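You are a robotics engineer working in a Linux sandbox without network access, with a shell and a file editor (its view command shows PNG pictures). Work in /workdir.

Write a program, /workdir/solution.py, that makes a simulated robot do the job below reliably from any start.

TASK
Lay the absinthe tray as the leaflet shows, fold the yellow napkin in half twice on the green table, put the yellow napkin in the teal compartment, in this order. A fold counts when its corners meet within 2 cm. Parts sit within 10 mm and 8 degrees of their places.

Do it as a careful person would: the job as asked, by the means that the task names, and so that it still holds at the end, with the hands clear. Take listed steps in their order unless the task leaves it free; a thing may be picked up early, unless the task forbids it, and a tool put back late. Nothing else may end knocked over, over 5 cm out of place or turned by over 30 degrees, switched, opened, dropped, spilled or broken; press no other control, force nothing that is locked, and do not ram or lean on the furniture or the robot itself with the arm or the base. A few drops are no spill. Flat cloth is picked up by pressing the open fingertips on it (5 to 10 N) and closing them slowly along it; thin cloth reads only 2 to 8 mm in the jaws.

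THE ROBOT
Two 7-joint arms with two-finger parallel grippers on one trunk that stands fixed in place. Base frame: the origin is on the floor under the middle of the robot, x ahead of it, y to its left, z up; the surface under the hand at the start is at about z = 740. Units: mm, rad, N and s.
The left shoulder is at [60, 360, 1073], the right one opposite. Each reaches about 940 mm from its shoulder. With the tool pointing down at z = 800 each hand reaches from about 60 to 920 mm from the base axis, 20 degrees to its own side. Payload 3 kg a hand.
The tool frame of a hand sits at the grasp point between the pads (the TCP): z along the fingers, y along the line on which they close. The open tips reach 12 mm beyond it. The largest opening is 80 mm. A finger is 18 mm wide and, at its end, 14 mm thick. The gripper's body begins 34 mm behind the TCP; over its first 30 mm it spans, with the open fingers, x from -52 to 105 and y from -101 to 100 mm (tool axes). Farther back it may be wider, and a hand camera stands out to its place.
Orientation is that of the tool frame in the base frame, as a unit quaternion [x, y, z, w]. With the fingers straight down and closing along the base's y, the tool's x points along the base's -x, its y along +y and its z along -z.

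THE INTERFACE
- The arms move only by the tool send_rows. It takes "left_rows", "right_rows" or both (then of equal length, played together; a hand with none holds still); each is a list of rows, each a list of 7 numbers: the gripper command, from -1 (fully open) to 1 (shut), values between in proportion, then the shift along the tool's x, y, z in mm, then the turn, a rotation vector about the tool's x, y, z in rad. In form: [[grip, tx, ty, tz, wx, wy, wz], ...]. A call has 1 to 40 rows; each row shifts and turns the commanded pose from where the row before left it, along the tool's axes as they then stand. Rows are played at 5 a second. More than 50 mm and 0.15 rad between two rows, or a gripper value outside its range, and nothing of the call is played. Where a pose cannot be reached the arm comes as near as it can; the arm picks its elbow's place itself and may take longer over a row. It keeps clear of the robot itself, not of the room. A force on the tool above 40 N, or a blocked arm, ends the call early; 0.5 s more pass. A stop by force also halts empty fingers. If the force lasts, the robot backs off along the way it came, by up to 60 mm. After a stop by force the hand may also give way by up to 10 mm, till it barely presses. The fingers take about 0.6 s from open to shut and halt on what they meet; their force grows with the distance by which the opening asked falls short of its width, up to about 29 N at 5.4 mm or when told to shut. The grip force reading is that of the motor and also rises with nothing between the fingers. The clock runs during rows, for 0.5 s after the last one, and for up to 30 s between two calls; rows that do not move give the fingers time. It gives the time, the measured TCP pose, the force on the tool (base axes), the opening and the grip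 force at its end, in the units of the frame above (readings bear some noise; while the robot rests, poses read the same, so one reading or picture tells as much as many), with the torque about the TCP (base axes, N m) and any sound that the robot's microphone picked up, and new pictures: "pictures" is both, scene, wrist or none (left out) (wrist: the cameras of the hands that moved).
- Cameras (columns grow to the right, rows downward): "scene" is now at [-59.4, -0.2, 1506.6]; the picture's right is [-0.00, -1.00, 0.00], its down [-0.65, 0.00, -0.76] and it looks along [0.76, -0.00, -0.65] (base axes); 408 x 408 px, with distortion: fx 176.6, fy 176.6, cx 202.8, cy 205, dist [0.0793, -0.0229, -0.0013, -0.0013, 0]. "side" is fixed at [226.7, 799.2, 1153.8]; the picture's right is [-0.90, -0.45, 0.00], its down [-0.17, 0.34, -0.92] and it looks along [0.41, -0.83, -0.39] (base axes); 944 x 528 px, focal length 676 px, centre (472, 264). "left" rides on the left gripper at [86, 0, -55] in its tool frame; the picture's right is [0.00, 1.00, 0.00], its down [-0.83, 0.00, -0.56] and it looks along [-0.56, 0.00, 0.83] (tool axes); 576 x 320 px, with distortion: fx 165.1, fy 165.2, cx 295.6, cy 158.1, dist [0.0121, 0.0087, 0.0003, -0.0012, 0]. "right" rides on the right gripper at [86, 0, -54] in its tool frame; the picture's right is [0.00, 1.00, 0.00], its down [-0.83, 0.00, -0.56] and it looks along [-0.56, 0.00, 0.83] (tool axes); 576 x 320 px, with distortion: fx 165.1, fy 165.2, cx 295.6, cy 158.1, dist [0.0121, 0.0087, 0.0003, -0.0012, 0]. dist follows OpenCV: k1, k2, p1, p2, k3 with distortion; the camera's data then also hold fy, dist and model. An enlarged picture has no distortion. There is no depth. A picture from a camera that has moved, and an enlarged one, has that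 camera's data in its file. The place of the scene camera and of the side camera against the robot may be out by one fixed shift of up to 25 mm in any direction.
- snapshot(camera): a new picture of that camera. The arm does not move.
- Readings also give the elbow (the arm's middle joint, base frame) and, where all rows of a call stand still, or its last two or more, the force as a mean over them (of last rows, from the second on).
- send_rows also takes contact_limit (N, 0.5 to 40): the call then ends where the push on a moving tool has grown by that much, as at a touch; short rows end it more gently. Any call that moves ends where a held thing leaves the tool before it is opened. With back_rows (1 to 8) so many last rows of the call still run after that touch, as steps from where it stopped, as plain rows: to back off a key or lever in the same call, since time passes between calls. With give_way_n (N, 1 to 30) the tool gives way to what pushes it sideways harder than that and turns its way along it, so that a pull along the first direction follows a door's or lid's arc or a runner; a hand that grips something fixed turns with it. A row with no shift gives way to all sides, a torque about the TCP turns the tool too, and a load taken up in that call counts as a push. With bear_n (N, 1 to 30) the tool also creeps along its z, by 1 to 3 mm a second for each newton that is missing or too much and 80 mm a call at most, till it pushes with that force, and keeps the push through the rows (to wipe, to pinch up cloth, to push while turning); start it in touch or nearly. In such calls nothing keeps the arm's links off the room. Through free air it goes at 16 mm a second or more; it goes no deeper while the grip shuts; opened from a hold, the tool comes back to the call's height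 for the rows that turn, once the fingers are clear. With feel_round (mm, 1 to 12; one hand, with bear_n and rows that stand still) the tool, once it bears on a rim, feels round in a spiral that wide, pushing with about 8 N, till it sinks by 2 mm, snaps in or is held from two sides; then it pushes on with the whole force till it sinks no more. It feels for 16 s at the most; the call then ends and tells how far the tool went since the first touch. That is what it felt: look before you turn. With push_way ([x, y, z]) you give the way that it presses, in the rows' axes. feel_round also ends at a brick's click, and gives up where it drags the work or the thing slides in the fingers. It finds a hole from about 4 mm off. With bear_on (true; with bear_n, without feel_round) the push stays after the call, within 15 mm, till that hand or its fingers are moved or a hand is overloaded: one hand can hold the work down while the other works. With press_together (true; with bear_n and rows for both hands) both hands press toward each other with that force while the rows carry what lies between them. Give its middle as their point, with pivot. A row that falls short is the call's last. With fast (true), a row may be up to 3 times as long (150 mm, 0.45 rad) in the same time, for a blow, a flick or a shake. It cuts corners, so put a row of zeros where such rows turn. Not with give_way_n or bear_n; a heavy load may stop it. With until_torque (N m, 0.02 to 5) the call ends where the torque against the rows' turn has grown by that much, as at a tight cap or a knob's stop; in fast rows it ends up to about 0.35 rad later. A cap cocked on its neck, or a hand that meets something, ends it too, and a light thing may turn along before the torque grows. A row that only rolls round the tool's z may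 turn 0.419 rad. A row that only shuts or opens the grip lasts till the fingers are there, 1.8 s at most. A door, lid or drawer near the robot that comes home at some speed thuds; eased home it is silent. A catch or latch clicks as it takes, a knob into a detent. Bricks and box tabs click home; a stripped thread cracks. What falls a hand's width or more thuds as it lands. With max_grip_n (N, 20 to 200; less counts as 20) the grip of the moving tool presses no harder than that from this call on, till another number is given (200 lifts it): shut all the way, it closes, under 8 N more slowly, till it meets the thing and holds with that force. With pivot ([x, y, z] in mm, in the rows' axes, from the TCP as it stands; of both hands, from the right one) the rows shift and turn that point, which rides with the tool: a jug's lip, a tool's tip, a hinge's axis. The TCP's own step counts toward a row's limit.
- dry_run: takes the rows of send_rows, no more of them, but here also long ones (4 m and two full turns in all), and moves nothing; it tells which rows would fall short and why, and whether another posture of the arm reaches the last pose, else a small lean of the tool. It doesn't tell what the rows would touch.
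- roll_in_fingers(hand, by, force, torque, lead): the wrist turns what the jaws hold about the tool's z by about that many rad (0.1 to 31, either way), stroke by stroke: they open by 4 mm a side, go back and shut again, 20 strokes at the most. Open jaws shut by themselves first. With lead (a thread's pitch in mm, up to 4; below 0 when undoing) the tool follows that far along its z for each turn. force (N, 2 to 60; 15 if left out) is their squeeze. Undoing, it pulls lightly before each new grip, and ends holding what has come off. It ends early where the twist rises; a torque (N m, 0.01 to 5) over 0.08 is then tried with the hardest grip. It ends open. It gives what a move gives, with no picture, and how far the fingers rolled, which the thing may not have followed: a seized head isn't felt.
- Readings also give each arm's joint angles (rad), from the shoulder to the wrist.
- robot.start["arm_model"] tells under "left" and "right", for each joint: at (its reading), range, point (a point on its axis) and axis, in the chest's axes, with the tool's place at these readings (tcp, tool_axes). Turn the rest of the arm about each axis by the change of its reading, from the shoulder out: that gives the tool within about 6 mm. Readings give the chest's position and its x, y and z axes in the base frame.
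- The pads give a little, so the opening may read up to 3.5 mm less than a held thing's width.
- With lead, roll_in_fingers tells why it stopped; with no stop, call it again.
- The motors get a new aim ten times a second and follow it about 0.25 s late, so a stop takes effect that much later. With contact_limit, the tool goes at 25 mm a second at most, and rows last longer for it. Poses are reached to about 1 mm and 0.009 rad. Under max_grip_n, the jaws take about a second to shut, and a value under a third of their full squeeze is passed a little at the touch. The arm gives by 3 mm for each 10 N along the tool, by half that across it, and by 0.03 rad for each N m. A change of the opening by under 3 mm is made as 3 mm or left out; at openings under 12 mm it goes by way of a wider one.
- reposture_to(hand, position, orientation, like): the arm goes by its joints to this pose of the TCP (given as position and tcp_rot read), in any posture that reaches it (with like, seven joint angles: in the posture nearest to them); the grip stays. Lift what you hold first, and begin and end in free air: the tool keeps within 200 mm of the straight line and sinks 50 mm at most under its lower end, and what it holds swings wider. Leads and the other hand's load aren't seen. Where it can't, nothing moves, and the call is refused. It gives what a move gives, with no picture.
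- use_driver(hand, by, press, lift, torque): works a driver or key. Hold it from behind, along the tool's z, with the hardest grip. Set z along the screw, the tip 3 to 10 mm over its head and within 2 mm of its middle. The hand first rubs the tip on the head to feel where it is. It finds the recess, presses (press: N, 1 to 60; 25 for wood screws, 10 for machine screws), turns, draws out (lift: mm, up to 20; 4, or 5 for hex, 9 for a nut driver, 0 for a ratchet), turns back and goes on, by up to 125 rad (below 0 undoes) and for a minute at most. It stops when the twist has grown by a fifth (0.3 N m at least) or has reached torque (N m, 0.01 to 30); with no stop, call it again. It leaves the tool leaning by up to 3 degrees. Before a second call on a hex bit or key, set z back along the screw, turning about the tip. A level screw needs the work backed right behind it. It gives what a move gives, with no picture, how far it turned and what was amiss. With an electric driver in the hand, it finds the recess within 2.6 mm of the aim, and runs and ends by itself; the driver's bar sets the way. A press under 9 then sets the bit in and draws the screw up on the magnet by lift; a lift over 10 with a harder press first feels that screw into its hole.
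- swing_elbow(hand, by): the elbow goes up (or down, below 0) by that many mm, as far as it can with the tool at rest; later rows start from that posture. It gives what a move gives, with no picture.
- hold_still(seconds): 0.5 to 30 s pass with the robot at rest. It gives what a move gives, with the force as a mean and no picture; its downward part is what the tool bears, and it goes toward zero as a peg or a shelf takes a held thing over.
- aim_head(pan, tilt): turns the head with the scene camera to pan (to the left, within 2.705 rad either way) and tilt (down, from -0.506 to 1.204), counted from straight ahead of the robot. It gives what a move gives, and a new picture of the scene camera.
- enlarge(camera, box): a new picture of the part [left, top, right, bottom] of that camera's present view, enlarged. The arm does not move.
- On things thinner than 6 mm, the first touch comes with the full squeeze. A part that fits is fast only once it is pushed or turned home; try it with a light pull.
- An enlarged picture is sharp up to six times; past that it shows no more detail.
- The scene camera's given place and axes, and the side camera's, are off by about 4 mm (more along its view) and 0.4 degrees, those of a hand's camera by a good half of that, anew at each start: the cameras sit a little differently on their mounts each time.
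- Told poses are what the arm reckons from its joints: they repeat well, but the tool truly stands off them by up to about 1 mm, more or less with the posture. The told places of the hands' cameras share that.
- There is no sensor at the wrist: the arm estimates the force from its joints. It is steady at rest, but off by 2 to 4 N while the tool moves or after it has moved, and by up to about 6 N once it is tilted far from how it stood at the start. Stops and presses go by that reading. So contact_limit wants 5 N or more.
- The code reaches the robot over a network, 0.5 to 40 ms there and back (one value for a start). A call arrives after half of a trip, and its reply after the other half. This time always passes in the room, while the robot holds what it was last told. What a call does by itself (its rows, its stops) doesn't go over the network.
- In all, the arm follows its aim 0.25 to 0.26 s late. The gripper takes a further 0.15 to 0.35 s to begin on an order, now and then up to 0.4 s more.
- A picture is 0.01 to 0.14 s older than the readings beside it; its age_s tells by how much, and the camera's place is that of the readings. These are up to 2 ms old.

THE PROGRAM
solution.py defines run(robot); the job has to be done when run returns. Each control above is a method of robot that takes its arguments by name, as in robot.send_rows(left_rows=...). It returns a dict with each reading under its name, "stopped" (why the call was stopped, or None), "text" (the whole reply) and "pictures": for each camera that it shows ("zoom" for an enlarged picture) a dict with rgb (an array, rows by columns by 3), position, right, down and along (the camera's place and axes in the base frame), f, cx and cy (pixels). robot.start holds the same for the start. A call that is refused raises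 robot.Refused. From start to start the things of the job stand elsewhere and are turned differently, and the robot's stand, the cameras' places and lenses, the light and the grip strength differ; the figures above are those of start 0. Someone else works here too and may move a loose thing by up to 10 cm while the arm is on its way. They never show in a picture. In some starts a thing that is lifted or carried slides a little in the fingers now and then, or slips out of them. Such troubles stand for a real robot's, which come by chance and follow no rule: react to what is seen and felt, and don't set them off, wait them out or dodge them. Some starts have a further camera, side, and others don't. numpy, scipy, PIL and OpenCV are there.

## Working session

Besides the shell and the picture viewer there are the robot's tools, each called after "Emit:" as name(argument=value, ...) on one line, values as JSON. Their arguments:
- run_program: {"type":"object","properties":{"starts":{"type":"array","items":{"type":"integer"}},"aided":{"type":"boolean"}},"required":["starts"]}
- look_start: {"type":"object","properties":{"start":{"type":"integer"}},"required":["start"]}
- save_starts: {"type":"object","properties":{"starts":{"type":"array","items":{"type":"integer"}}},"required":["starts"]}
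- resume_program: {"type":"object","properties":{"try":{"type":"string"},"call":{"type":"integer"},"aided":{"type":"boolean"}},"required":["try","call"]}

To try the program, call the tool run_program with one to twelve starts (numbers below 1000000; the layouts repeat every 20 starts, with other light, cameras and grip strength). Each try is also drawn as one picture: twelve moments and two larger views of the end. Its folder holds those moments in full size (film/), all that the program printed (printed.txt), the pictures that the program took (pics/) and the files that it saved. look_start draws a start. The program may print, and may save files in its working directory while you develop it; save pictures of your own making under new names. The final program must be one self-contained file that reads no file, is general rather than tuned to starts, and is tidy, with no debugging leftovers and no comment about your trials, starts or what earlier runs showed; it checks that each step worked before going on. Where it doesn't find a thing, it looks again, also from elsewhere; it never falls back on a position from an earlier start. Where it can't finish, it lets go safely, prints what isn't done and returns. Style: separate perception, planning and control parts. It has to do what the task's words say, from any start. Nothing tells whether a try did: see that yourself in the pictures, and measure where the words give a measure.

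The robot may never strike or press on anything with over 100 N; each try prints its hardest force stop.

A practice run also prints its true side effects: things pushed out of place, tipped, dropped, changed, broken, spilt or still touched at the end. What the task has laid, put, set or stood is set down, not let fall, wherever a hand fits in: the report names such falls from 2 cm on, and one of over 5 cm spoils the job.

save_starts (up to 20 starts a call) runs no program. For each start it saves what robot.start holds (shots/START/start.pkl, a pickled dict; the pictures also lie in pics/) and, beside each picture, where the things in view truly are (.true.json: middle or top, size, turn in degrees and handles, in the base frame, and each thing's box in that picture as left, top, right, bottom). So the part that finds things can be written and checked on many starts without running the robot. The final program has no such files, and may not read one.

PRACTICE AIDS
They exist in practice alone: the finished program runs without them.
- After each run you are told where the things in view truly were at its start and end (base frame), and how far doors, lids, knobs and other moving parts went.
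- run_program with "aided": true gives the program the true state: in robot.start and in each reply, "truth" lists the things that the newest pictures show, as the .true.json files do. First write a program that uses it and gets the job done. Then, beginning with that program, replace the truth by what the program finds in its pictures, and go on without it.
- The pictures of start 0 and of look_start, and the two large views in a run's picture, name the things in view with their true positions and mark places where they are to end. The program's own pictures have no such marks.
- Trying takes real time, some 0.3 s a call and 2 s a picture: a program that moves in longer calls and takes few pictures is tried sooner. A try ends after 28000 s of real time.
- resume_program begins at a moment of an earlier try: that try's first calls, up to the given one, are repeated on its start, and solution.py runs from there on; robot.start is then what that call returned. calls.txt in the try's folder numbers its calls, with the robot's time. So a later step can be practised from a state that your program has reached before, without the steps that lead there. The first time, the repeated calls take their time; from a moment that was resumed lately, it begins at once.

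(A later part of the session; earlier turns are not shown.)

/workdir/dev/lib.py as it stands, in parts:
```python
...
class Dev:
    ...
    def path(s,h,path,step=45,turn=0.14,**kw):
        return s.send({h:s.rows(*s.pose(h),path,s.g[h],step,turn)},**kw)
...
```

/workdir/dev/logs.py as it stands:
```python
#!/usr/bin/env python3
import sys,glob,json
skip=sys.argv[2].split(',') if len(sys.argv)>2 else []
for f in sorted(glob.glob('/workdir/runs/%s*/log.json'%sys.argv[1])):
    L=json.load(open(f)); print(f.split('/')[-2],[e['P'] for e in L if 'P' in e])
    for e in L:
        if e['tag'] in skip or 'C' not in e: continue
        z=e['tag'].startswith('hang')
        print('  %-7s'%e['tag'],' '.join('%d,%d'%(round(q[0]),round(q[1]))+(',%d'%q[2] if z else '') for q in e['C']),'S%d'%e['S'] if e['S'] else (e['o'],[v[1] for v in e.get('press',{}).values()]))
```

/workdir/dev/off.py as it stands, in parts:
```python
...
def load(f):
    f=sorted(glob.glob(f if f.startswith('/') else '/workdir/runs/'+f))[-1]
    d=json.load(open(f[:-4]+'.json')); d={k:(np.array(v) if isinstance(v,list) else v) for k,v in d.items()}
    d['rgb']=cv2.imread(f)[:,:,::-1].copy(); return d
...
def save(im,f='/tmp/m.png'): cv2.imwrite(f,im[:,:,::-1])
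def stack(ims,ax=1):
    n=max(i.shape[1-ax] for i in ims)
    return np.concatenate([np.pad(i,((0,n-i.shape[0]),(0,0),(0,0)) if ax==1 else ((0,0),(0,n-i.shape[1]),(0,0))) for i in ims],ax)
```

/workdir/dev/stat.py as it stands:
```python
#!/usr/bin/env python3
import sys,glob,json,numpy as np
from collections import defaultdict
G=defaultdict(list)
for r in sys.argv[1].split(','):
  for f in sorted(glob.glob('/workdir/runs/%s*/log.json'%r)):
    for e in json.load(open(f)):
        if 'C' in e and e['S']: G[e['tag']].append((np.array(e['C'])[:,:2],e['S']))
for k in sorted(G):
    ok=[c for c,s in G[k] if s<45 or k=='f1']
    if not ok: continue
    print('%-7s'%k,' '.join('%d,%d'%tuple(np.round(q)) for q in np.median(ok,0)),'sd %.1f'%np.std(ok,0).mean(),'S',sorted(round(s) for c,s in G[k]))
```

Emit:
run_program(starts=[0,20,40,60,80,100], aided=true)

```text
start 0: the program ran to its end; ended at 72 s after 61 calls; force stops 0; side effects: none; picture: runs/051_start0/film.png
truly, at the start (base frame, mm): walnut serving tray middle [602.0, -323.0, 751.0], turned -109.0 degrees; corked water carafe middle [806.0, 349.0, 794.0], turned 2.0 degrees; green-rimmed saucer middle [556.0, 222.0, 749.0], turned -172.0 degrees; absinthe glass middle [692.0, 263.0, 803.0], turned -173.0 degrees; slotted spoon middle [488.0, 363.0, 760.0], turned -179.0 degrees; sugar cube middle [726.0, 91.0, 748.0], turned 171.0 degrees; yellow napkin middle [566.0, 4.0, 740.0], its own corners [[403.0, 154.0, 741.0], [416.0, -148.0, 741.0], [720.0, -141.0, 741.0], [706.0, 162.0, 741.0]], 100% lying open; green table top [720.0, 0.0, 740.0], turned -90.0 degrees; teal compartment top [539.0, -302.0, 746.0], turned -109.0 degrees; spoon rest middle [507.0, 363.0, 749.0],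 turned -89.0 degrees; leaflet middle [916.0, 16.0, 873.0], turned -89.0 degrees
truly, at the end (base frame, mm): walnut serving tray middle [602.0, -323.0, 751.0], turned -109.0 degrees; corked water carafe middle [806.0, 349.0, 794.0], turned 2.0 degrees; green-rimmed saucer middle [561.0, 223.0, 749.0], turned -169.0 degrees; absinthe glass middle [743.0, 237.0, 803.0], turned 179.0 degrees; slotted spoon middle [440.0, 60.0, 743.0], turned -180.0 degrees; sugar cube middle [726.0, 91.0, 748.0], turned 171.0 degrees; yellow napkin middle [566.0, 4.0, 740.0], its own corners [[403.0, 154.0, 741.0], [416.0, -148.0, 741.0], [720.0, -141.0, 741.0], [706.0, 162.0, 741.0]], 100% lying open; green table top [720.0, 0.0, 740.0], turned -90.0 degrees; teal compartment top [539.0, -302.0, 746.0], turned -109.0 degrees; spoon rest middle [507.0, 363.0, 749.0], turned -89.0 degrees
STOP stopped in row 5 (left hand): the held thing left the tool; the commanded pose is now the 
STOP stopped in row 15 (left hand): the force on the tool changed by as much as was asked; the 
STOP stopped in row 3 (left hand): the force on the tool changed by as much as was asked; the c

start 20: the program ran to its end; ended at 69 s after 61 calls; force stops 0; side effects: none; picture: runs/051_start20/film.png
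truly, at the start (base frame, mm): walnut serving tray middle [602.0, -323.0, 751.0], turned -109.0 degrees; corked water carafe middle [806.0, 349.0, 794.0], turned 2.0 degrees; green-rimmed saucer middle [556.0, 222.0, 749.0], turned -172.0 degrees; absinthe glass middle [692.0, 263.0, 803.0], turned -173.0 degrees; slotted spoon middle [488.0, 363.0, 760.0], turned -179.0 degrees; sugar cube middle [726.0, 91.0, 748.0], turned 171.0 degrees; yellow napkin middle [566.0, 4.0, 740.0], its own corners [[403.0, 154.0, 741.0], [416.0, -148.0, 741.0], [720.0, -141.0, 741.0], [706.0, 162.0, 741.0]], 100% lying open; green table top [720.0, 0.0, 740.0], turned -90.0 degrees; teal compartment top [539.0, -302.0, 746.0], turned -109.0 degrees; spoon rest middle [507.0, 363.0, 749.0], turned -89.0 degrees
truly, at the end (base frame, mm): walnut serving tray middle [602.0, -323.0, 751.0], turned -109.0 degrees; corked water carafe middle [806.0, 349.0, 794.0], turned 2.0 degrees; green-rimmed saucer middle [545.0, 223.0, 749.0], turned -167.0 degrees; absinthe glass middle [526.0, -9.0, 804.0], turned -167.0 degrees; slotted spoon middle [519.0, 112.0, 743.0], turned 180.0 degrees; sugar cube middle [726.0, 91.0, 748.0], turned 171.0 degrees; yellow napkin middle [566.0, 5.0, 740.0], its own corners [[404.0, 156.0, 741.0], [414.0, -144.0, 741.0], [718.0, -141.0, 741.0], [706.0, 162.0, 741.0]], 100% lying open; green table top [720.0, 0.0, 740.0], turned -90.0 degrees; teal compartment top [539.0, -302.0, 746.0], turned -109.0 degrees; spoon rest middle [507.0, 363.0, 749.0], turned -89.0 degrees; leaflet middle [916.0, 16.0, 873.0], turned -89.0 degrees
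STOP stopped in row 4 (left hand): the force on the tool changed by as much as was asked; the c
STOP stopped in row 5 (left hand): the held thing left the tool; the commanded pose is now the 
STOP stopped in row 5 (left hand): the force on the tool changed by as much as was asked; the c
STOP stopped in row 9 (left hand): the force on the tool changed by as much as was asked; the c
STOP stopped in row 4 (left hand): the force on the tool changed by as much as was asked; the c

start 40: the program ran to its end; ended at 70 s after 61 calls; force stops 0; side effects: none; picture: runs/051_start40/film.png
truly, at the start (base frame, mm): walnut serving tray middle [602.0, -323.0, 751.0], turned -109.0 degrees; corked water carafe middle [806.0, 349.0, 794.0], turned 2.0 degrees; green-rimmed saucer middle [556.0, 222.0, 749.0], turned -172.0 degrees; absinthe glass middle [692.0, 263.0, 803.0], turned -173.0 degrees; slotted spoon middle [488.0, 363.0, 760.0], turned -179.0 degrees; sugar cube middle [726.0, 91.0, 748.0], turned 171.0 degrees; yellow napkin middle [566.0, 4.0, 740.0], its own corners [[403.0, 154.0, 741.0], [416.0, -148.0, 741.0], [720.0, -141.0, 741.0], [706.0, 162.0, 741.0]], 100% lying open; green table top [720.0, 0.0, 740.0], turned -90.0 degrees; teal compartment top [539.0, -302.0, 746.0], turned -109.0 degrees; spoon rest middle [507.0, 363.0, 749.0], turned -89.0 degrees; leaflet middle [916.0, 16.0, 873.0], turned -89.0 degrees
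truly, at the end (base frame, mm): walnut serving tray middle [602.0, -323.0, 751.0], turned -109.0 degrees; corked water carafe middle [806.0, 349.0, 794.0], turned 2.0 degrees; green-rimmed saucer middle [539.0, 223.0, 749.0], turned -167.0 degrees; absinthe glass middle [520.0, -21.0, 804.0], turned -172.0 degrees; slotted spoon middle [440.0, 60.0, 743.0], turned 180.0 degrees; sugar cube middle [726.0, 91.0, 748.0], turned 171.0 degrees; yellow napkin middle [566.0, 4.0, 740.0], its own corners [[403.0, 154.0, 741.0], [416.0, -148.0, 741.0], [720.0, -141.0, 741.0], [706.0, 162.0, 741.0]], 100% lying open; green table top [720.0, 0.0, 740.0], turned -90.0 degrees; teal compartment top [539.0, -302.0, 746.0], turned -109.0 degrees; spoon rest middle [507.0, 363.0, 749.0], turned -89.0 degrees
STOP stopped in row 2 (left hand): the force on the tool changed by as much as was asked; the c
STOP stopped in row 5 (left hand): the held thing left the tool; the commanded pose is now the 
STOP stopped in row 9 (left hand): the force on the tool changed by as much as was asked; the c
STOP stopped in row 4 (left hand): the force on the tool changed by as much as was asked; the c

start 60: the program ran to its end; ended at 69 s after 61 calls; force stops 0; side effects: none; picture: runs/051_start60/film.png
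truly, at the start (base frame, mm): walnut serving tray middle [602.0, -323.0, 751.0], turned -109.0 degrees; corked water carafe middle [806.0, 349.0, 794.0], turned 2.0 degrees; green-rimmed saucer middle [556.0, 222.0, 749.0], turned -172.0 degrees; absinthe glass middle [692.0, 263.0, 803.0], turned -173.0 degrees; slotted spoon middle [488.0, 363.0, 760.0], turned -179.0 degrees; sugar cube middle [726.0, 91.0, 748.0], turned 171.0 degrees; yellow napkin middle [566.0, 4.0, 740.0], its own corners [[403.0, 154.0, 741.0], [416.0, -148.0, 741.0], [720.0, -141.0, 741.0], [706.0, 162.0, 741.0]], 100% lying open; green table top [720.0, 0.0, 740.0], turned -90.0 degrees; teal compartment top [539.0, -302.0, 746.0], turned -109.0 degrees; spoon rest middle [507.0, 363.0, 749.0], turned -89.0 degrees
truly, at the end (base frame, mm): walnut serving tray middle [602.0, -323.0, 751.0], turned -109.0 degrees; corked water carafe middle [806.0, 349.0, 794.0], turned 2.0 degrees; green-rimmed saucer middle [555.0, 224.0, 749.0], turned -168.0 degrees; absinthe glass middle [520.0, -1.0, 804.0], turned -173.0 degrees; slotted spoon middle [681.0, 248.0, 742.0], turned 180.0 degrees; sugar cube middle [726.0, 91.0, 748.0], turned 171.0 degrees; yellow napkin middle [566.0, 4.0, 740.0], its own corners [[403.0, 154.0, 741.0], [416.0, -148.0, 741.0], [720.0, -141.0, 741.0], [706.0, 162.0, 741.0]], 100% lying open; green table top [720.0, 0.0, 740.0], turned -90.0 degrees; teal compartment top [539.0, -302.0, 746.0], turned -109.0 degrees; spoon rest middle [507.0, 363.0, 749.0], turned -89.0 degrees; leaflet middle [916.0, 16.0, 873.0], turned -89.0 degrees
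STOP stopped in row 4 (left hand): the force on the tool changed by as much as was asked; the c
STOP stopped in row 2 (left hand): the held thing left the tool; the commanded pose is now the 
STOP stopped in row 8 (left hand): the force on the tool changed by as much as was asked; the c
STOP stopped in row 9 (left hand): the force on the tool changed by as much as was asked; the c
STOP stopped in row 4 (left hand): the force on the tool changed by as much as was asked; the c

start 80: the program ran to its end; ended at 68 s after 61 calls; force stops 0; side effects: none; picture: runs/051_start80/film.png
truly, at the start (base frame, mm): walnut serving tray middle [602.0, -323.0, 751.0], turned -109.0 degrees; corked water carafe middle [806.0, 349.0, 794.0], turned 2.0 degrees; green-rimmed saucer middle [556.0, 222.0, 749.0], turned -172.0 degrees; absinthe glass middle [692.0, 263.0, 803.0], turned -173.0 degrees; slotted spoon middle [488.0, 363.0, 760.0], turned -179.0 degrees; sugar cube middle [726.0, 91.0, 748.0], turned 171.0 degrees; yellow napkin middle [566.0, 4.0, 740.0], its own corners [[403.0, 154.0, 741.0], [416.0, -148.0, 741.0], [720.0, -141.0, 741.0], [706.0, 162.0, 741.0]], 100% lying open; green table top [720.0, 0.0, 740.0], turned -90.0 degrees; teal compartment top [539.0, -302.0, 746.0], turned -109.0 degrees; spoon rest middle [507.0, 363.0, 749.0], turned -89.0 degrees; leaflet middle [916.0, 16.0, 873.0], turned -89.0 degrees
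truly, at the end (base frame, mm): walnut serving tray middle [602.0, -323.0, 751.0], turned -109.0 degrees; corked water carafe middle [806.0, 349.0, 794.0], turned 2.0 degrees; green-rimmed saucer middle [562.0, 225.0, 749.0], turned -167.0 degrees; absinthe glass middle [723.0, 307.0, 803.0], turned -172.0 degrees; slotted spoon middle [680.0, 250.0, 751.0], turned 180.0 degrees; sugar cube middle [726.0, 91.0, 748.0], turned 171.0 degrees; yellow napkin middle [566.0, 4.0, 740.0], its own corners [[403.0, 154.0, 741.0], [416.0, -148.0, 741.0], [720.0, -141.0, 741.0], [706.0, 162.0, 741.0]], 100% lying open; green table top [720.0, 0.0, 740.0], turned -90.0 degrees; teal compartment top [539.0, -302.0, 746.0], turned -109.0 degrees; spoon rest middle [507.0, 363.0, 749.0], turned -89.0 degrees; leaflet middle [916.0, 16.0, 873.0], turned -89.0 degrees
STOP stopped in row 3 (left hand): the force on the tool changed by as much as was asked; the c
STOP stopped in row 7 (left hand): the force on the tool changed by as much as was asked; the c
STOP stopped in row 2 (left hand): the force on the tool changed by as much as was asked; the c
STOP stopped in row 4 (left hand): the force on the tool changed by as much as was asked; the c

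start 100: the program ran to its end; ended at 65 s after 61 calls; force stops 0; side effects: none; picture: runs/051_start100/film.png
truly, at the start (base frame, mm): walnut serving tray middle [602.0, -323.0, 751.0], turned -109.0 degrees; corked water carafe middle [806.0, 349.0, 794.0], turned 2.0 degrees; green-rimmed saucer middle [556.0, 222.0, 749.0], turned -172.0 degrees; absinthe glass middle [692.0, 263.0, 803.0], turned -173.0 degrees; slotted spoon middle [488.0, 363.0, 760.0], turned -179.0 degrees; sugar cube middle [726.0, 92.0, 748.0], turned 171.0 degrees; yellow napkin middle [566.0, 4.0, 740.0], its own corners [[403.0, 154.0, 741.0], [416.0, -148.0, 741.0], [720.0, -140.0, 741.0], [706.0, 162.0, 741.0]], 100% lying open; green table top [720.0, 0.0, 740.0], turned -90.0 degrees; teal compartment top [539.0, -302.0, 746.0], turned -109.0 degrees; spoon rest middle [507.0, 363.0, 749.0], turned -89.0 degrees
truly, at the end (base frame, mm): walnut serving tray middle [602.0, -323.0, 751.0], turned -109.0 degrees; corked water carafe middle [806.0, 349.0, 794.0], turned 2.0 degrees; green-rimmed saucer middle [550.0, 223.0, 749.0], turned -168.0 degrees; absinthe glass middle [529.0, -20.0, 804.0], turned -178.0 degrees; slotted spoon middle [540.0, 111.0, 743.0], turned 180.0 degrees; sugar cube middle [726.0, 92.0, 748.0], turned 171.0 degrees; yellow napkin middle [566.0, 5.0, 740.0], its own corners [[404.0, 156.0, 741.0], [415.0, -145.0, 741.0], [719.0, -141.0, 741.0], [706.0, 162.0, 741.0]], 100% lying open; green table top [720.0, 0.0, 740.0], turned -90.0 degrees; teal compartment top [539.0, -302.0, 746.0], turned -109.0 degrees; spoon rest middle [507.0, 363.0, 749.0], turned -89.0 degrees; leaflet middle [916.0, 17.0, 873.0], turned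 -89.0 degrees
STOP stopped in row 5 (left hand): the force on the tool changed by as much as was asked; the c
STOP stopped in row 8 (left hand): the force on the tool changed by as much as was asked; the c
STOP stopped in row 4 (left hand): the force on the tool changed by as much as was asked; the c
```

```bash
cd /workdir; for f in runs/051*/log.txt; do echo $f; cat $f | sed 's/\.0//g; s/, /,/g'; done
```

```text
runs/051_start0/log.txt
variant 0
saucer at c[556,222,749] y-172 t0 z[740,757] | tcp [508,222,762] o30.3 F[-0,-0,2]
saucer half c[556,222,749] y-172 t0 z[740,757] | tcp [508,222,762] o12.6 F[-1,0,2]
saucer shut c[557,223,749] y-171 t0 z[740,758] | tcp [508,222,762] o10.4 F[-0,-1,4]
saucer 25 c[560,223,749] y-169 t0 z[740,757] | tcp [507,222,782] o1.5 F[-0,-1,-1]
saucer 70 c[560,223,749] y-169 t0 z[740,757] | tcp [508,222,832] o0 F[-1,-0,-1]
saucer down c[560,223,749] y-169 t0 z[740,758] | tcp [508,222,770] o0 F[-0,-1,2]
saucer open c[561,223,749] y-169 t0 z[740,757] | tcp [508,222,770] o30 F[0,-1,1]
saucer free c[561,223,749] y-169 t0 z[740,757] | tcp [507,222,982] o30 F[-1,-1,-1]
glass at c[743,237,803] y179 t0 z[740,867] | tcp [692,263,858] o79.9 F[1,-0,2]
glass shut c[743,237,803] y179 t0 z[740,867] | tcp [692,263,858] o0 F[0,-0,2]
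glass 40 c[743,237,803] y179 t0 z[740,867] | tcp [692,263,898] o0 F[-0,0,-2]
glass moved c[743,237,803] y179 t0 z[740,867] | tcp [518,1,896] o0 F[0,1,1]
glass down c[743,237,803] y179 t0 z[740,867] | tcp [520,-1,856] o0 F[-1,1,1]
glass free c[743,237,803] y179 t0 z[740,867] | tcp [520,-0,978] o79.5 F[-1,-0,-2]
spoon at c[488,363,760] y-179 t0 z[758,762] | tcp [448,362,766] o30.3 F[-0,-1,2]
spoon shut c[488,363,760] y-179 t0 z[758,762] | tcp [448,362,765] o9.2 F[-0,-0,1]
spoon 40 c[488,363,799] y-179 t0 z[797,802] | tcp [448,362,804] o9.2 F[-1,-1,-2]
spoon down c[441,60,747] y-180 t1 z[745,750] | tcp [401,59,752] o9.2 F[1,-0,2]
spoon free c[440,60,743] y-180 t0 z[741,745] | tcp [401,60,792] o30.3 F[-1,-0,-1]
spoon at c[440,60,743] y-180 t0 z[741,745] | tcp [400,60,753] o30.3 F[-1,-0,3]
spoon 40 c[440,60,783] y-180 t0 z[781,786] | tcp [400,60,793] o8.9 F[-1,-1,-2]
spoon free c[440,60,743] y-180 t0 z[741,745] | tcp [399,60,892] o30 F[-2,0,-0]
runs/051_start100/log.txt
variant 1
saucer at c[556,222,749] y-172 t0 z[740,757] | tcp [506,222,761] o29.8 F[1,-1,1]
saucer half c[556,222,749] y-172 t0 z[740,757] | tcp [506,222,761] o11.8 F[1,-1,1]
saucer shut c[557,222,749] y-171 t1 z[740,759] | tcp [506,221,762] o9.1 F[2,-1,3]
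saucer 25 c[553,223,759] y-171 t17 z[734,784] | tcp [505,222,786] o6.2 F[2,-1,2]
saucer 70 c[543,223,787] y-169 t39 z[742,832] | tcp [506,222,831] o3.4 F[3,-1,0]
saucer down c[543,222,770] y-169 t39 z[725,815] | tcp [505,221,814] o3.4 F[-0,-1,3]
saucer open c[550,223,749] y-168 t0 z[740,757] | tcp [505,221,814] o29.5 F[-0,-1,4]
saucer free c[550,223,749] y-168 t0 z[740,757] | tcp [505,223,982] o29.5 F[3,1,2]
glass at c[692,263,803] y-173 t0 z[740,867] | tcp [692,298,858] o35.5 F[2,-0,3]
glass shut c[692,268,805] y-174 t3 z[740,870] | tcp [692,297,861] o7.7 F[-0,-2,8]
glass 40 c[691,281,835] y-174 t14 z[764,907] | tcp [691,299,896] o4.8 F[2,-0,-1]
glass moved c[521,-18,839] y-174 t14 z[768,911] | tcp [521,-0,900] o4.8 F[2,1,-0]
glass down c[521,-19,809] y-174 t14 z[738,881] | tcp [521,-1,870] o4.8 F[2,-2,-1]
glass free c[521,-13,804] y-172 t0 z[741,867] | tcp [520,0,980] o36 F[4,-1,3]
spoon at c[488,363,760] y-179 t0 z[758,762] | tcp [448,361,765] o30 F[3,-2,2]
spoon shut c[488,362,760] y-179 t0 z[758,762] | tcp [448,361,764] o9.1 F[3,-2,2]
spoon 40 c[488,364,800] y-179 t0 z[798,803] | tcp [448,363,805] o8.9 F[2,-1,2]
spoon down c[520,110,749] y-180 t1 z[747,752] | tcp [480,110,754] o8.9 F[4,-1,4]
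spoon free c[539,111,743] y-180 t0 z[741,745] | tcp [480,109,793] o30 F[3,1,0]
spoon at c[539,111,743] y-180 t0 z[741,745] | tcp [499,111,754] o30 F[3,-0,4]
spoon 40 c[540,111,783] y180 t0 z[780,785] | tcp [499,111,794] o9.1 F[2,-1,2]
spoon free c[540,111,743] y180 t0 z[741,745] | tcp [498,111,894] o30 F[3,1,2]
runs/051_start20/log.txt
variant 4
saucer at c[556,222,749] y-172 t0 z[740,757] | tcp [509,223,758] o29.7 F[-0,-0,1]
saucer half c[559,223,751] y-171 t3 z[739,762] | tcp [510,222,762] o11 F[-1,-1,4]
saucer shut c[559,223,751] y-171 t3 z[739,763] | tcp [510,221,763] o10.8 F[-1,-0,4]
saucer 25 c[556,224,758] y-170 t16 z[734,782] | tcp [508,222,781] o7.5 F[1,1,3]
saucer 70 c[546,224,784] y-168 t39 z[738,829] | tcp [508,223,824] o3.3 F[0,0,-0]
saucer down c[547,224,770] y-168 t38 z[725,815] | tcp [509,222,810] o3.3 F[0,-0,0]
saucer open c[545,223,749] y-167 t0 z[740,757] | tcp [508,222,810] o29.9 F[1,-1,1]
saucer free c[545,223,749] y-167 t0 z[740,757] | tcp [508,222,976] o29.9 F[0,1,1]
glass at c[692,263,803] y-173 t0 z[740,867] | tcp [692,264,862] o79.6 F[1,-1,2]
glass shut c[692,264,804] y-173 t0 z[740,867] | tcp [692,264,862] o72.6 F[0,-1,2]
glass 40 c[693,264,844] y-173 t0 z[780,908] | tcp [692,263,902] o72.6 F[1,-0,-3]
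glass moved c[519,0,844] y-173 t0 z[780,908] | tcp [518,0,902] o72.6 F[0,-0,-2]
glass down c[522,0,804] y-173 t0 z[740,868] | tcp [521,-0,863] o72.6 F[1,0,-2]
glass free c[521,0,804] y-173 t0 z[741,867] | tcp [520,1,982] o80.1 F[0,0,2]
spoon at c[488,363,760] y-179 t0 z[758,762] | tcp [448,362,766] o29.9 F[-0,0,1]
spoon shut c[488,363,760] y-179 t0 z[758,762] | tcp [448,362,766] o9.2 F[-0,0,2]
spoon 40 c[488,363,799] y-179 t0 z[797,801] | tcp [448,362,805] o9.2 F[-0,0,0]
spoon down c[521,111,748] y-180 t0 z[746,750] | tcp [480,110,753] o9.2 F[1,-1,1]
spoon free c[521,111,743] y-180 t0 z[741,745] | tcp [480,110,793] o30.1 F[0,-0,0]
spoon at c[521,111,743] y-180 t0 z[741,745] | tcp [481,112,754] o30.1 F[-1,-0,1]
spoon 40 c[519,112,783] y180 t0 z[781,785] | tcp [481,111,794] o8.8 F[-0,-1,-0]
spoon free c[519,112,743] y180 t0 z[741,745] | tcp [481,111,894] o29.9 F[1,0,0]
runs/051_start40/log.txt
variant 3
saucer at c[556,222,749] y-172 t0 z[740,757] | tcp [511,222,757] o30.4 F[-3,1,3]
saucer half c[558,222,749] y-172 t1 z[740,759] | tcp [512,222,759] o15.4 F[-3,-0,4]
saucer shut c[558,222,749] y-172 t1 z[740,759] | tcp [512,222,759] o15.4 F[-3,-0,5]
saucer 25 c[557,223,758] y-171 t16 z[734,782] | tcp [511,222,782] o9.8 F[-0,0,3]
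saucer 70 c[540,223,778] y-166 t49 z[726,831] | tcp [511,222,826] o3.5 F[1,1,-2]
saucer down c[541,223,778] y-166 t49 z[725,830] | tcp [511,222,826] o3.5 F[1,1,-1]
saucer open c[539,223,749] y-167 t0 z[740,757] | tcp [511,222,826] o30.4 F[0,1,-3]
saucer free c[539,223,749] y-167 t0 z[740,757] | tcp [510,222,977] o30.4 F[0,1,-1]
glass at c[692,263,803] y-173 t0 z[740,867] | tcp [692,298,859] o36.4 F[-2,-2,1]
glass shut c[693,270,806] y-173 t5 z[739,872] | tcp [693,297,862] o5.2 F[-3,-3,5]
glass 40 c[691,275,837] y-173 t8 z[768,905] | tcp [691,298,895] o4.5 F[-1,-1,-4]
glass moved c[520,-24,842] y-173 t8 z[774,911] | tcp [519,0,901] o4.5 F[0,0,-4]
glass down c[520,-25,808] y-173 t8 z[739,876] | tcp [520,0,866] o4.5 F[-1,1,-3]
glass free c[520,-21,804] y-172 t0 z[741,867] | tcp [520,-0,978] o35.7 F[-1,1,-2]
spoon at c[488,363,760] y-179 t0 z[758,762] | tcp [448,362,765] o29.7 F[-0,-0,-1]
spoon shut c[488,363,760] y-179 t1 z[758,763] | tcp [448,362,765] o8.8 F[-0,-0,-1]
spoon 40 c[489,363,801] y-179 t1 z[798,803] | tcp [448,362,804] o8.8 F[-0,2,-1]
spoon down c[441,60,748] y180 t1 z[745,751] | tcp [400,60,752] o8.8 F[-1,0,-1]
spoon free c[441,60,743] y180 t0 z[741,745] | tcp [400,60,792] o29.7 F[-2,0,-2]
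spoon at c[441,60,743] y180 t0 z[741,745] | tcp [401,60,752] o29.7 F[-0,0,1]
spoon 40 c[441,59,784] y180 t0 z[781,786] | tcp [401,59,793] o8.8 F[-1,0,-3]
spoon free c[440,60,743] y180 t0 z[741,745] | tcp [401,60,892] o29.7 F[-1,0,-2]
runs/051_start60/log.txt
variant 2
saucer at c[556,222,749] y-172 t0 z[740,757] | tcp [503,222,762] o30.3 F[-0,0,2]
saucer half c[556,222,749] y-172 t0 z[740,757] | tcp [503,222,762] o12.3 F[-0,0,2]
saucer shut c[559,223,749] y-171 t1 z[740,759] | tcp [504,222,763] o5.7 F[-1,-1,2]
saucer 25 c[556,224,758] y-170 t16 z[733,783] | tcp [504,222,786] o3.9 F[-0,1,2]
saucer 70 c[549,225,792] y-169 t29 z[753,830] | tcp [503,223,830] o3 F[-0,0,-1]
saucer down c[551,223,764] y-169 t27 z[727,801] | tcp [504,221,801] o3 F[-2,-0,0]
saucer open c[555,224,749] y-168 t0 z[740,757] | tcp [504,222,801] o30 F[-1,-1,0]
saucer free c[555,224,749] y-168 t0 z[740,757] | tcp [503,222,980] o30 F[-1,-1,1]
glass at c[692,263,803] y-173 t0 z[740,867] | tcp [692,263,851] o80.1 F[-1,-0,1]
glass shut c[692,262,803] y-173 t0 z[740,867] | tcp [692,263,851] o68.7 F[-1,-0,1]
glass 40 c[692,262,843] y-173 t0 z[780,906] | tcp [692,263,890] o68.7 F[-2,-1,-3]
glass moved c[520,0,842] y-173 t0 z[778,905] | tcp [520,1,889] o68.7 F[-0,-0,-2]
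glass down c[519,-1,804] y-173 t0 z[740,868] | tcp [520,-0,851] o68.4 F[-2,-1,-2]
glass free c[520,-1,804] y-173 t0 z[741,867] | tcp [520,-0,970] o79.5 F[-0,0,-1]
spoon at c[488,363,760] y-179 t0 z[758,762] | tcp [448,362,765] o30 F[-2,-0,1]
spoon shut c[488,363,760] y-178 t0 z[758,762] | tcp [448,362,765] o9 F[-1,-0,1]
spoon 40 c[489,362,800] y-178 t0 z[798,802] | tcp [448,362,805] o9 F[-1,0,-2]
spoon down c[680,249,747] y-180 t0 z[745,749] | tcp [640,250,752] o9 F[-1,-0,1]
spoon free c[680,249,742] y180 t0 z[740,744] | tcp [640,250,791] o30 F[-2,-1,0]
spoon at c[680,249,742] y180 t0 z[740,744] | tcp [640,249,753] o30 F[-1,-0,2]
spoon 40 c[680,249,782] y180 t0 z[780,784] | tcp [639,250,793] o8.7 F[0,0,-1]
spoon free c[681,248,742] y180 t0 z[740,744] | tcp [639,250,892] o29.7 F[-1,-1,-0]
runs/051_start80/log.txt
variant 5
saucer at c[556,222,749] y-172 t0 z[740,757] | tcp [506,222,762] o30.3 F[-1,4,1]
saucer half c[558,222,749] y-172 t0 z[740,757] | tcp [507,222,762] o12.6 F[-0,3,-0]
saucer shut c[561,223,749] y-171 t1 z[740,759] | tcp [507,222,763] o6.3 F[0,3,1]
saucer 25 c[558,225,756] y-170 t12 z[735,777] | tcp [506,223,780] o4.8 F[1,2,-1]
saucer 70 c[552,224,787] y-169 t29 z[750,825] | tcp [506,222,826] o3.3 F[0,-0,-4]
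saucer down c[553,223,765] y-168 t28 z[728,801] | tcp [507,222,802] o3.3 F[1,-1,2]
saucer open c[559,224,749] y-167 t0 z[740,757] | tcp [506,222,802] o30.3 F[1,-1,0]
saucer free c[559,224,749] y-167 t0 z[740,757] | tcp [506,222,976] o30.3 F[1,-0,-2]
glass at c[723,309,803] y-174 t0 z[740,867] | tcp [693,298,885] o36.3 F[-0,1,1]
glass shut c[723,307,803] y-172 t0 z[740,867] | tcp [692,299,884] o0 F[-0,0,-0]
glass 40 c[723,307,803] y-172 t0 z[740,867] | tcp [692,298,900] o0 F[-2,-0,-0]
glass moved c[723,307,803] y-172 t0 z[740,867] | tcp [520,1,899] o0 F[2,3,1]
glass down c[723,307,803] y-172 t0 z[740,867] | tcp [520,-1,856] o0 F[-1,2,0]
glass free c[723,307,803] y-172 t0 z[740,867] | tcp [521,-0,979] o36 F[-1,1,-2]
spoon at c[488,363,760] y-179 t0 z[758,762] | tcp [449,361,765] o30 F[-1,2,1]
spoon shut c[488,362,760] y-179 t1 z[758,763] | tcp [449,361,764] o9 F[-1,2,1]
spoon 40 c[488,364,800] y-179 t1 z[798,803] | tcp [448,363,804] o9 F[-0,1,-1]
spoon down c[679,250,748] y-180 t0 z[746,750] | tcp [640,250,752] o9 F[-0,1,1]
spoon free c[679,250,751] y-180 t8 z[739,763] | tcp [640,250,792] o30 F[0,1,-2]
spoon at c[679,250,751] y-180 t8 z[739,763] | tcp [639,250,753] o30 F[-1,0,-0]
spoon 40 c[679,250,792] y180 t8 z[780,804] | tcp [639,250,793] o9.6 F[-2,1,-2]
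spoon free c[680,250,751] y180 t8 z[739,763] | tcp [638,249,894] o29.4 F[-1,1,-1]
```

```bash
cd /workdir; python3 dev/logs.py 050 hang0,shut,drag2 | cut -c1-150; python3 -c "
import json,cv2;print(json.load(open('runs/003_start0/pics/015_zoom.json')), cv2.imread('runs/003_start0/pics/015_zoom.png').shape)"; ls runs/050_start4/pics | grep png | tr '\n' ' '
```

```text
050_start104 [5, [[2.0, 3.0, 3.0], [175.0, 139.0, 108.0], 197], [[752.5, 5.8], 2.4]]
  f1      154,-7 -148,3 -152,6 146,-2 S306
  free    4,4 -2,-9 -2,-4 0,9 S18
  clamp   2,1 0,-6 -2,-4 0,9 S14
  drag0   2,2 1,-6 -1,-5 -2,9 S15
  drag1   0,0 2,-6 0,-3 -2,9 S16
  in      0,-4 0,-6 -1,-2 1,11 S16
050_start124 [10, [[-1.0, -3.0, -3.0], [178.0, 149.0, 120.0], 207], [[753.0, 2.7], 2.5]]
  f1      153,-6 -149,0 -152,3 148,3 S305
  free    6,-4 -4,0 -3,2 1,3 S11
  clamp   5,-7 -4,4 -2,3 2,1 S14
  drag0   5,-8 -4,4 -3,4 2,0 S15
  drag1   4,-8 -3,5 -2,3 2,1 S15
  in      5,-9 -4,5 -3,4 2,0 S17
050_start144 [3, [[2.0, 0.0, -0.0], [170.0, 141.0, 112.0], 207], [[751.8, 2.0], 2.5]]
  f1      154,-7 -149,2 -153,6 147,0 S307
  free    7,-2 -3,-1 -3,-1 -1,4 S10
  clamp   5,-6 -3,2 -2,1 0,3 S11
  drag0   7,-4 -4,1 -3,0 0,3 S12
  drag1   6,-6 -3,2 -2,1 -1,4 S12
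  in      6,-7 -2,1 -3,2 -1,4 S15
050_start164 [0, [[-2.0, -4.0, -7.0], [173.0, 144.0, 118.0], 201], [[752.4, 3.4], 3.4]]
  f1      155,-6 -148,-1 -153,5 146,2 S307
  free    3,-5 -3,-4 -2,3 1,6 S11
  clamp   4,-6 -3,-2 -2,3 1,6 S11
  drag0   5,-6 -3,-2 -3,3 1,5 S11
  drag1   2,-8 -2,1 -2,3 1,4 S12
  in      4,-9 -3,2 -2,3 1,4 S14
050_start184 [4, [[0.0, -1.0, -2.0], [174.0, 143.0, 114.0], 210], [[752.5, 1.6], 3.1]]
  f1      154,-6 -149,0 -152,3 148,2 S306
  free    7,-6 -5,-3 -4,6 2,3 S16
  clamp   5,-9 -3,2 -5,6 3,1 S18
  drag0   7,-10 -3,3 -6,6 3,1 S20
  drag1   4,-16 -2,6 -5,8 3,3 S25
  in      10,-13 -5,5 -6,6 1,3 S28
050_start204 [1, [[-0.0, -0.0, -2.0], [170.0, 139.0, 108.0], 206], [[752.0, 4.3], 3.0]]
  f1      154,-7 -149,1 -153,4 148,2 S307
  free    7,-1 -3,-5 -3,2 -1,4 S11
  clamp   2,-5 0,0 -2,2 0,3 S7
  drag0   4,-6 -2,2 -2,3 1,1 S10
  drag1   1,-9 -2,3 0,5 2,1 S14
  in      -1,-10 -1,4 0,5 1,2 S15
050_start224 [2, [[-1.0, -1.0, -0.0], [171.0, 141.0, 111.0], 210], [[752.6, 2.0], 3.0]]
  f1      155,-6 -149,0 -152,4 146,2 S307
  free    4,-6 -2,-2 -2,5 1,2 S13
  clamp   2,-9 0,3 -2,5 1,1 S14
  drag0   4,-8 -1,2 -3,4 1,2 S14
  drag1   2,-16 0,4 -2,8 0,4 S23
  in      4,-12 -1,3 -3,7 0,2 S23
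050_start24 [11, [[-2.0, -3.0, -2.0], [167.0, 136.0, 103.0], 205], [[751.9, 2.9], 3.5]]
  f1      155,-5 -148,1 -153,3 147,1 S308
  free    5,-2 -2,-4 -3,1 0,5 S9
  clamp   3,-4 0,0 -3,1 0,4 S8
  drag0   4,-5 -1,0 -3,1 0,3 S9
  drag1   4,-15 -1,4 -2,5 0,6 S21
  in      1,-17 -1,3 -1,4 1,9 S25
050_start4 [9, [[-1.0, -1.0, 3.0], [169.0, 132.0, 95.0], 208], [[752.0, 1.5], 2.9]]
  f1      154,-8 -150,2 -153,4 149,2 S306
  free    4,1 -4,-7 -2,-4 2,9 S17
  clamp   3,-1 -5,-4 -2,-3 3,8 S14
  drag0   4,0 -3,-5 -1,-4 0,9 S14
  drag1   5,-14 -3,4 -2,-1 0,11 S25
  in      5,-15 -4,4 -2,-1 1,13 S28
050_start44 [8, [[-2.0, -1.0, 0.0], [166.0, 127.0, 91.0], 207], [[752.2, 5.7], 3.8]]
  f1      154,-7 -149,2 -152,2 147,2 S306
  free    5,-2 -6,-1 -2,-2 3,5 S11
  clamp   3,-3 -5,0 -2,-1 4,5 S10
  drag0   3,-1 -4,-3 -1,-2 1,6 S10
  drag1   5,-14 -5,2 -2,3 3,10 S23
  in      4,-15 -6,1 -4,2 6,12 S26
050_start64 [6, [[-2.0, -2.0, -3.0], [174.0, 142.0, 112.0], 210], [[752.2, -0.3], 3.4]]
  f1      154,-6 -149,0 -152,5 147,2 S306
  free    5,-4 -4,-2 0,3 -2,3 S10
  clamp   3,-7 -2,2 0,3 -1,2 S10
  drag0   5,-6 -3,1 -1,2 -1,2 S11
  drag1   4,-14 -4,4 -1,5 0,5 S20
  in      8,-11 -4,3 -2,3 -1,4 S21
050_start84 [7, [[-0.0, -2.0, -1.0], [172.0, 141.0, 110.0], 208], [[752.2, 4.0], 3.4]]
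  f1      154,-6 -148,0 -152,4 147,2 S306
  free    5,-1 -2,-6 -2,2 -1,4 S10
  clamp   3,-4 0,-2 -2,3 0,4 S8
  drag0   6,-8 -3,1 -4,5 2,1 S16
  drag1   5,-11 -3,3 -4,6 2,1 S19
  in      2,-14 -2,5 -2,9 1,1 S23
{'position': [447.4, 365.0, 990.8], 'right': [-0.0007, 1.0, -0.0001], 'down': [0.9861, 0.0008, 0.1659], 'along': [0.1659, -0.0, -0.9861], 'f': 397.1, 'cx': 289.0, 'cy': 157.6, 'age_s': 0.121} (320, 576, 3)
000_left.png 000_right.png 000_scene.png 000_side.png 001_zoom.png 019_zoom.png 020_zoom.png 037_zoom.png 046_zoom.png 053_zoom.png 054_zoom.png 055_zoom.png 058_zoom.png 064_zoom.png 068_zoom.png 070_zoom.png 072_zoom.png 073_zoom.png 076_zoom.png 077_zoom.png 079_zoom.png 080_zoom.png 085_zoom.png 086_zoom.png 
```

```bash
cd /workdir; SL=7,8,10,13,15,17,19 ASP=0.75 python3 dev/mont.py 050_start4/,050_start24/,050_start144/,050_start124/ 7 280 '*_zoom' 2>&1 | tail -1; python3 - <<'E'
import sys; sys.path.insert(0,'/workdir/dev')
from off import *
rows=[]
for s in (4,24,144,124):
    fs=sorted(glob.glob(f'/workdir/runs/050_start{s}/pics/*_zoom.png'))
    ims=[cv2.imread(fs[i])[:,:,::-1] for i in (8,9,10,13,15,19)]
    ims=[cv2.resize(i,(int(i.shape[1]*260/i.shape[0]),260)) for i in ims]
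    ims=[i[:,max(0,i.shape[1]//2-165):i.shape[1]//2+165] for i in ims]
    rows.append(stack(ims))
save(stack(rows,0))
E
```

```text
(1960, 840)
```

View /tmp/m.png

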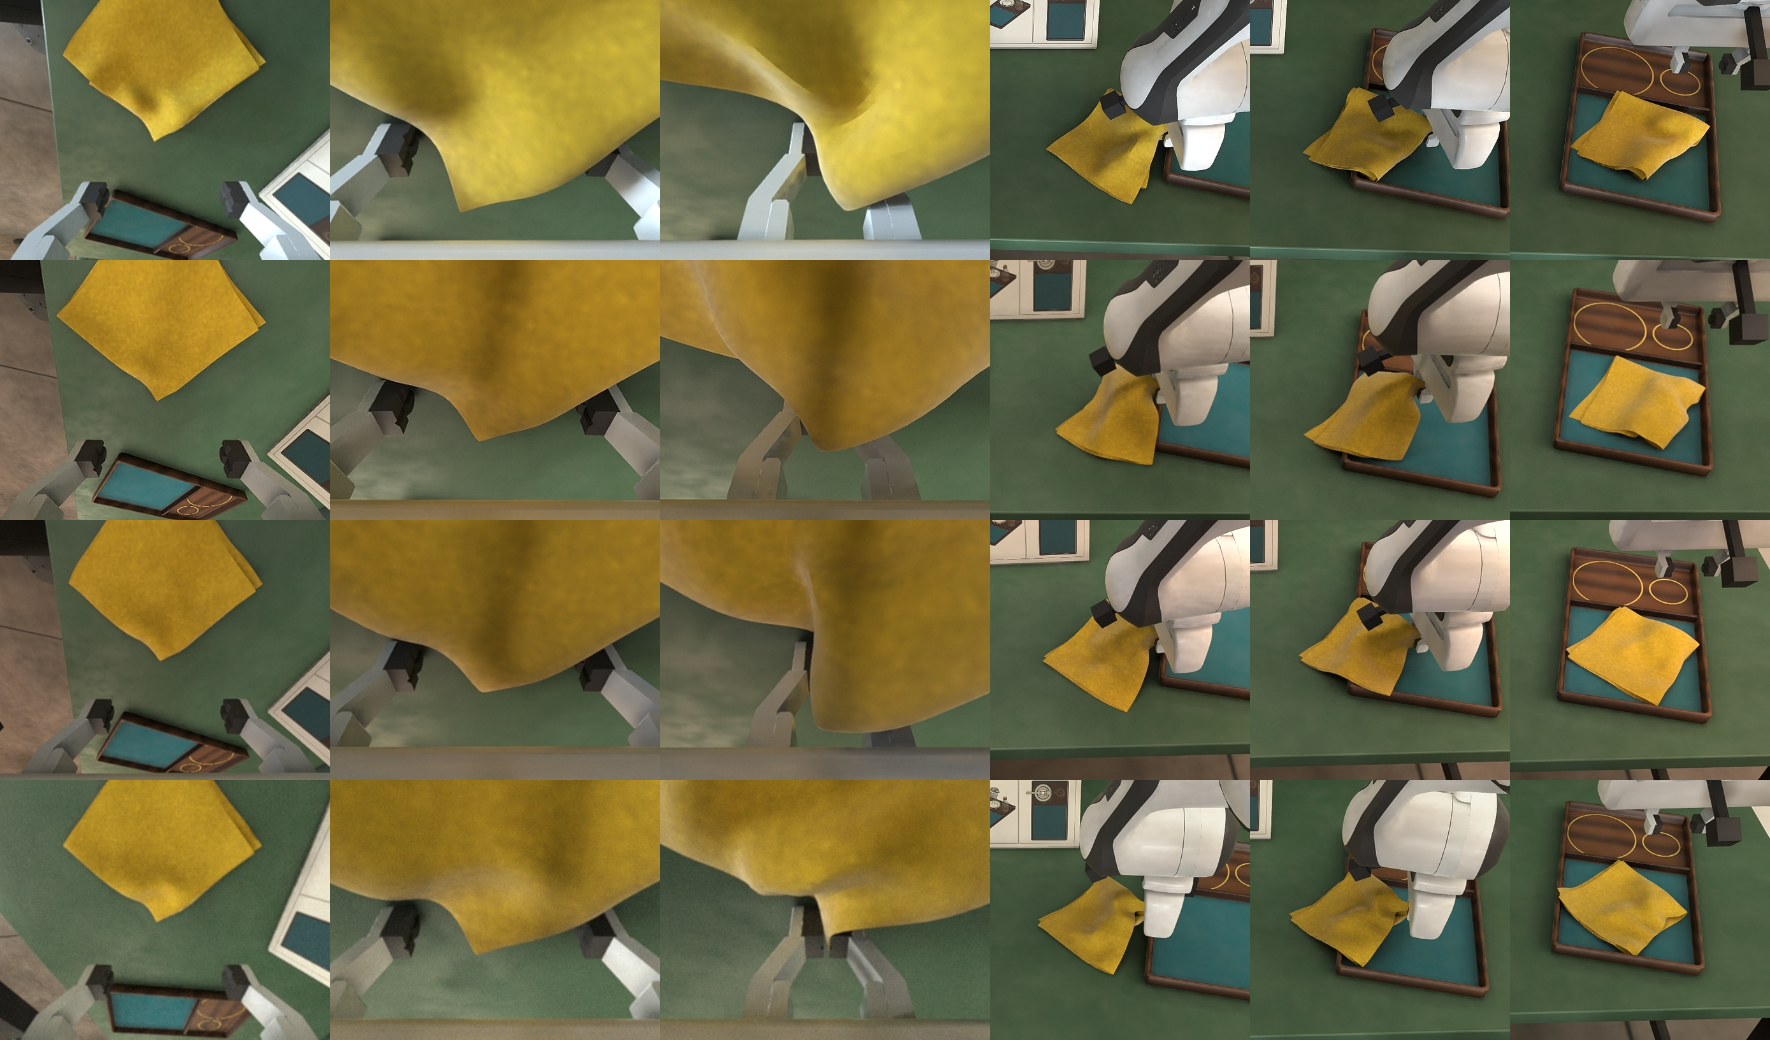

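```bash
cd /workdir; for r in $(ls runs | cut -c1-3 | uniq | tail -22); do echo "== $r $(ls runs | grep -c ^$r) $(grep -h -o "variant('[a-z0-9]*')" runs/${r}_*/solution.py 2>/dev/null | sort -u | head -1)"; python3 dev/stat.py $r 2>/dev/null | grep -E "^(hang[2a-zA-Z]|hang |air|down|clamp)" | cut -c1-130; done; ls runs/045*/ | head -20
```

```text
== 030 12 variant('e23')
air     1,6 -1,0 -1,-6 4,-1 sd 7.1 S [14, 14, 18, 20, 22, 34, 37, 44, 48, 75, 77, 174]
hang    8,-4 -10,4 -7,5 7,-7 sd 2.1 S [16, 17, 17, 19, 19, 20, 22, 23, 26, 28, 29, 306]
hang2   -4,8 0,-2 1,-3 1,-1 sd 6.3 S [14, 18, 22, 29, 33, 40, 43, 45, 97, 108, 123, 145]
== 031 12 variant('e24')
air     0,11 -5,-4 1,-10 5,3 sd 5.9 S [22, 40, 48, 53, 54, 57, 63, 70, 74, 92, 92, 105]
hang    5,-6 -7,2 -3,8 5,-2 sd 3.3 S [14, 16, 16, 17, 17, 18, 21, 24, 25, 29, 32, 36]
hang2   6,13 -12,-9 2,-10 4,6 sd 4.1 S [29, 37, 45, 46, 47, 56, 57, 62, 65, 66, 83, 96]
== 032 6 variant('e25')
clamp   16,-10 -9,3 -10,5 2,3 sd 2.7 S [27, 34, 90, 135]
hang    7,-7 -10,4 -5,6 7,-3 sd 2.4 S [16, 16, 17, 20, 23, 34]
== 033 1 
clamp   3,-4 -2,11 2,-5 -3,-2 sd 0.0 S [26]
== 034 1 
air     0,-2 3,0 4,-5 -8,8 sd 0.0 S [21]
clamp   1,-1 2,1 4,-1 -6,1 sd 0.0 S [17]
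hang2   1,-1 2,1 3,-1 -7,1 sd 0.0 S [17]
== 035 1 
clamp   2,-5 5,0 2,4 -8,1 sd 0.0 S [18, 88]
== 036 1 variant('e27')
air     -3,-4 0,18 5,0 -2,-14 sd 0.0 S [32]
clamp   5,0 -6,-14 1,15 1,0 sd 0.0 S [31]
down    -3,0 -3,-9 6,15 -1,-6 sd 0.0 S [26]
== 037 1 variant('e27')
clamp   7,-14 -2,9 -5,10 0,-5 sd 0.0 S [26]
== 038 1 variant('e27')
clamp   4,6 0,2 -6,-3 2,-5 sd 0.0 S [13]
== 039 1 variant('e27')
air     -1,-7 1,2 3,2 -3,3 sd 0.0 S [21]
clamp   9,2 -12,0 -3,-13 6,11 sd 0.0 S [40]
down    9,1 -12,2 -4,-14 7,11 sd 0.0 S [40]
hang2   9,2 -12,0 -3,-13 6,11 sd 0.0 S [39]
== 040 1 
clamp   11,1 -13,6 -4,-17 5,10 sd 0.0 S [44]
== 041 1 
air     1,-10 7,-6 4,3 -12,11 sd 4.4 S [29, 30, 32]
clamp   4,-8 3,-1 7,2 -10,13 sd 5.2 S [19, 33, 40]
hang    3,-8 4,-1 6,2 -10,12 sd 5.2 S [20, 32, 40]
== 042 1 variant('e29')
air     5,18 -4,-4 -3,-6 3,-8 sd 0.0 S [27]
clamp   -5,17 0,-7 1,-4 4,-6 sd 0.0 S [25]
hang    3,9 -4,-2 -3,-4 5,-3 sd 0.0 S [31]
== 043 1 variant('e29')
air     17,22 -3,-4 -7,-10 -7,-8 sd 0.0 S [40]
clamp   -12,21 8,-6 3,-10 0,-5 sd 0.0 S [34]
hang    7,12 -5,-5 -2,-7 0,0 sd 0.0 S [41]
== 044 1 variant('e29')
clamp   -3,14 5,-2 -1,-6 -1,-6 sd 0.0 S [20]
== 045 12 variant('e30')
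air     1,15 -5,0 -4,-9 6,-6 sd 6.4 S [16, 26, 35, 36, 39, 48, 55, 65, 80, 84, 116]
clamp   -3,12 0,-8 1,-5 2,1 sd 3.6 S [11, 14, 15, 19, 19, 22, 23, 25, 27, 29, 42]
hang    7,-6 -7,3 -4,5 5,-3 sd 4.2 S [14, 15, 16, 17, 17, 17, 18, 19, 19, 20, 20, 26, 33, 37, 41, 44, 44, 54, 54, 59, 61, 66, 114]
== 046 1 variant('e31')
air     16,3 -7,7 -4,-1 -5,-8 sd 0.0 S [24]
clamp   11,-2 -7,7 -2,0 -2,-6 sd 0.0 S [20]
down    18,0 -7,8 -5,0 -7,-8 sd 0.0 S [27]
hang    4,-8 8,4 -5,4 -7,0 sd 0.0 S [23]
== 047 1 variant('e31')
clamp   -18,-2 10,0 6,1 2,1 sd 0.0 S [28]
== 048 1 
hang    5,-6 -9,2 -2,7 6,-3 sd 0.0 S [16]
== 049 12 variant('e33')
air     7,-4 -7,-4 -6,-3 4,6 sd 6.0 S [12, 17, 21, 33, 35, 36, 38, 55, 57, 58, 66, 98]
clamp   3,-4 -2,0 -3,5 2,0 sd 3.6 S [6, 10, 10, 11, 12, 15, 16, 16, 21, 22, 24, 28]
down    8,-3 -6,-1 -5,-3 4,7 sd 6.3 S [12, 16, 23, 33, 38, 39, 41, 51, 52, 54, 65, 88]
hang    4,-6 -3,6 -2,0 2,0 sd 4.6 S [17, 19, 22, 28, 30, 31, 33, 38, 50, 78, 79, 86]
hang2   9,-7 -6,2 -3,9 2,-4 sd 2.0 S [14, 15, 18, 21, 21, 21, 22, 23, 23, 23, 24, 25]
== 050 12 variant('e34')
clamp   3,-5 -3,0 -2,2 0,3 sd 2.1 S [8, 9, 9, 10, 10, 11, 12, 14, 14, 15, 15, 18]
== 051 6 variant('p1')
runs/045_start1/:
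calls.txt
film
film.png
log.json
pics
printed.txt
solution.py

runs/045_start10/:
calls.txt
film
film.png
log.json
pics
printed.txt
solution.py

runs/045_start104/:
calls.txt
```

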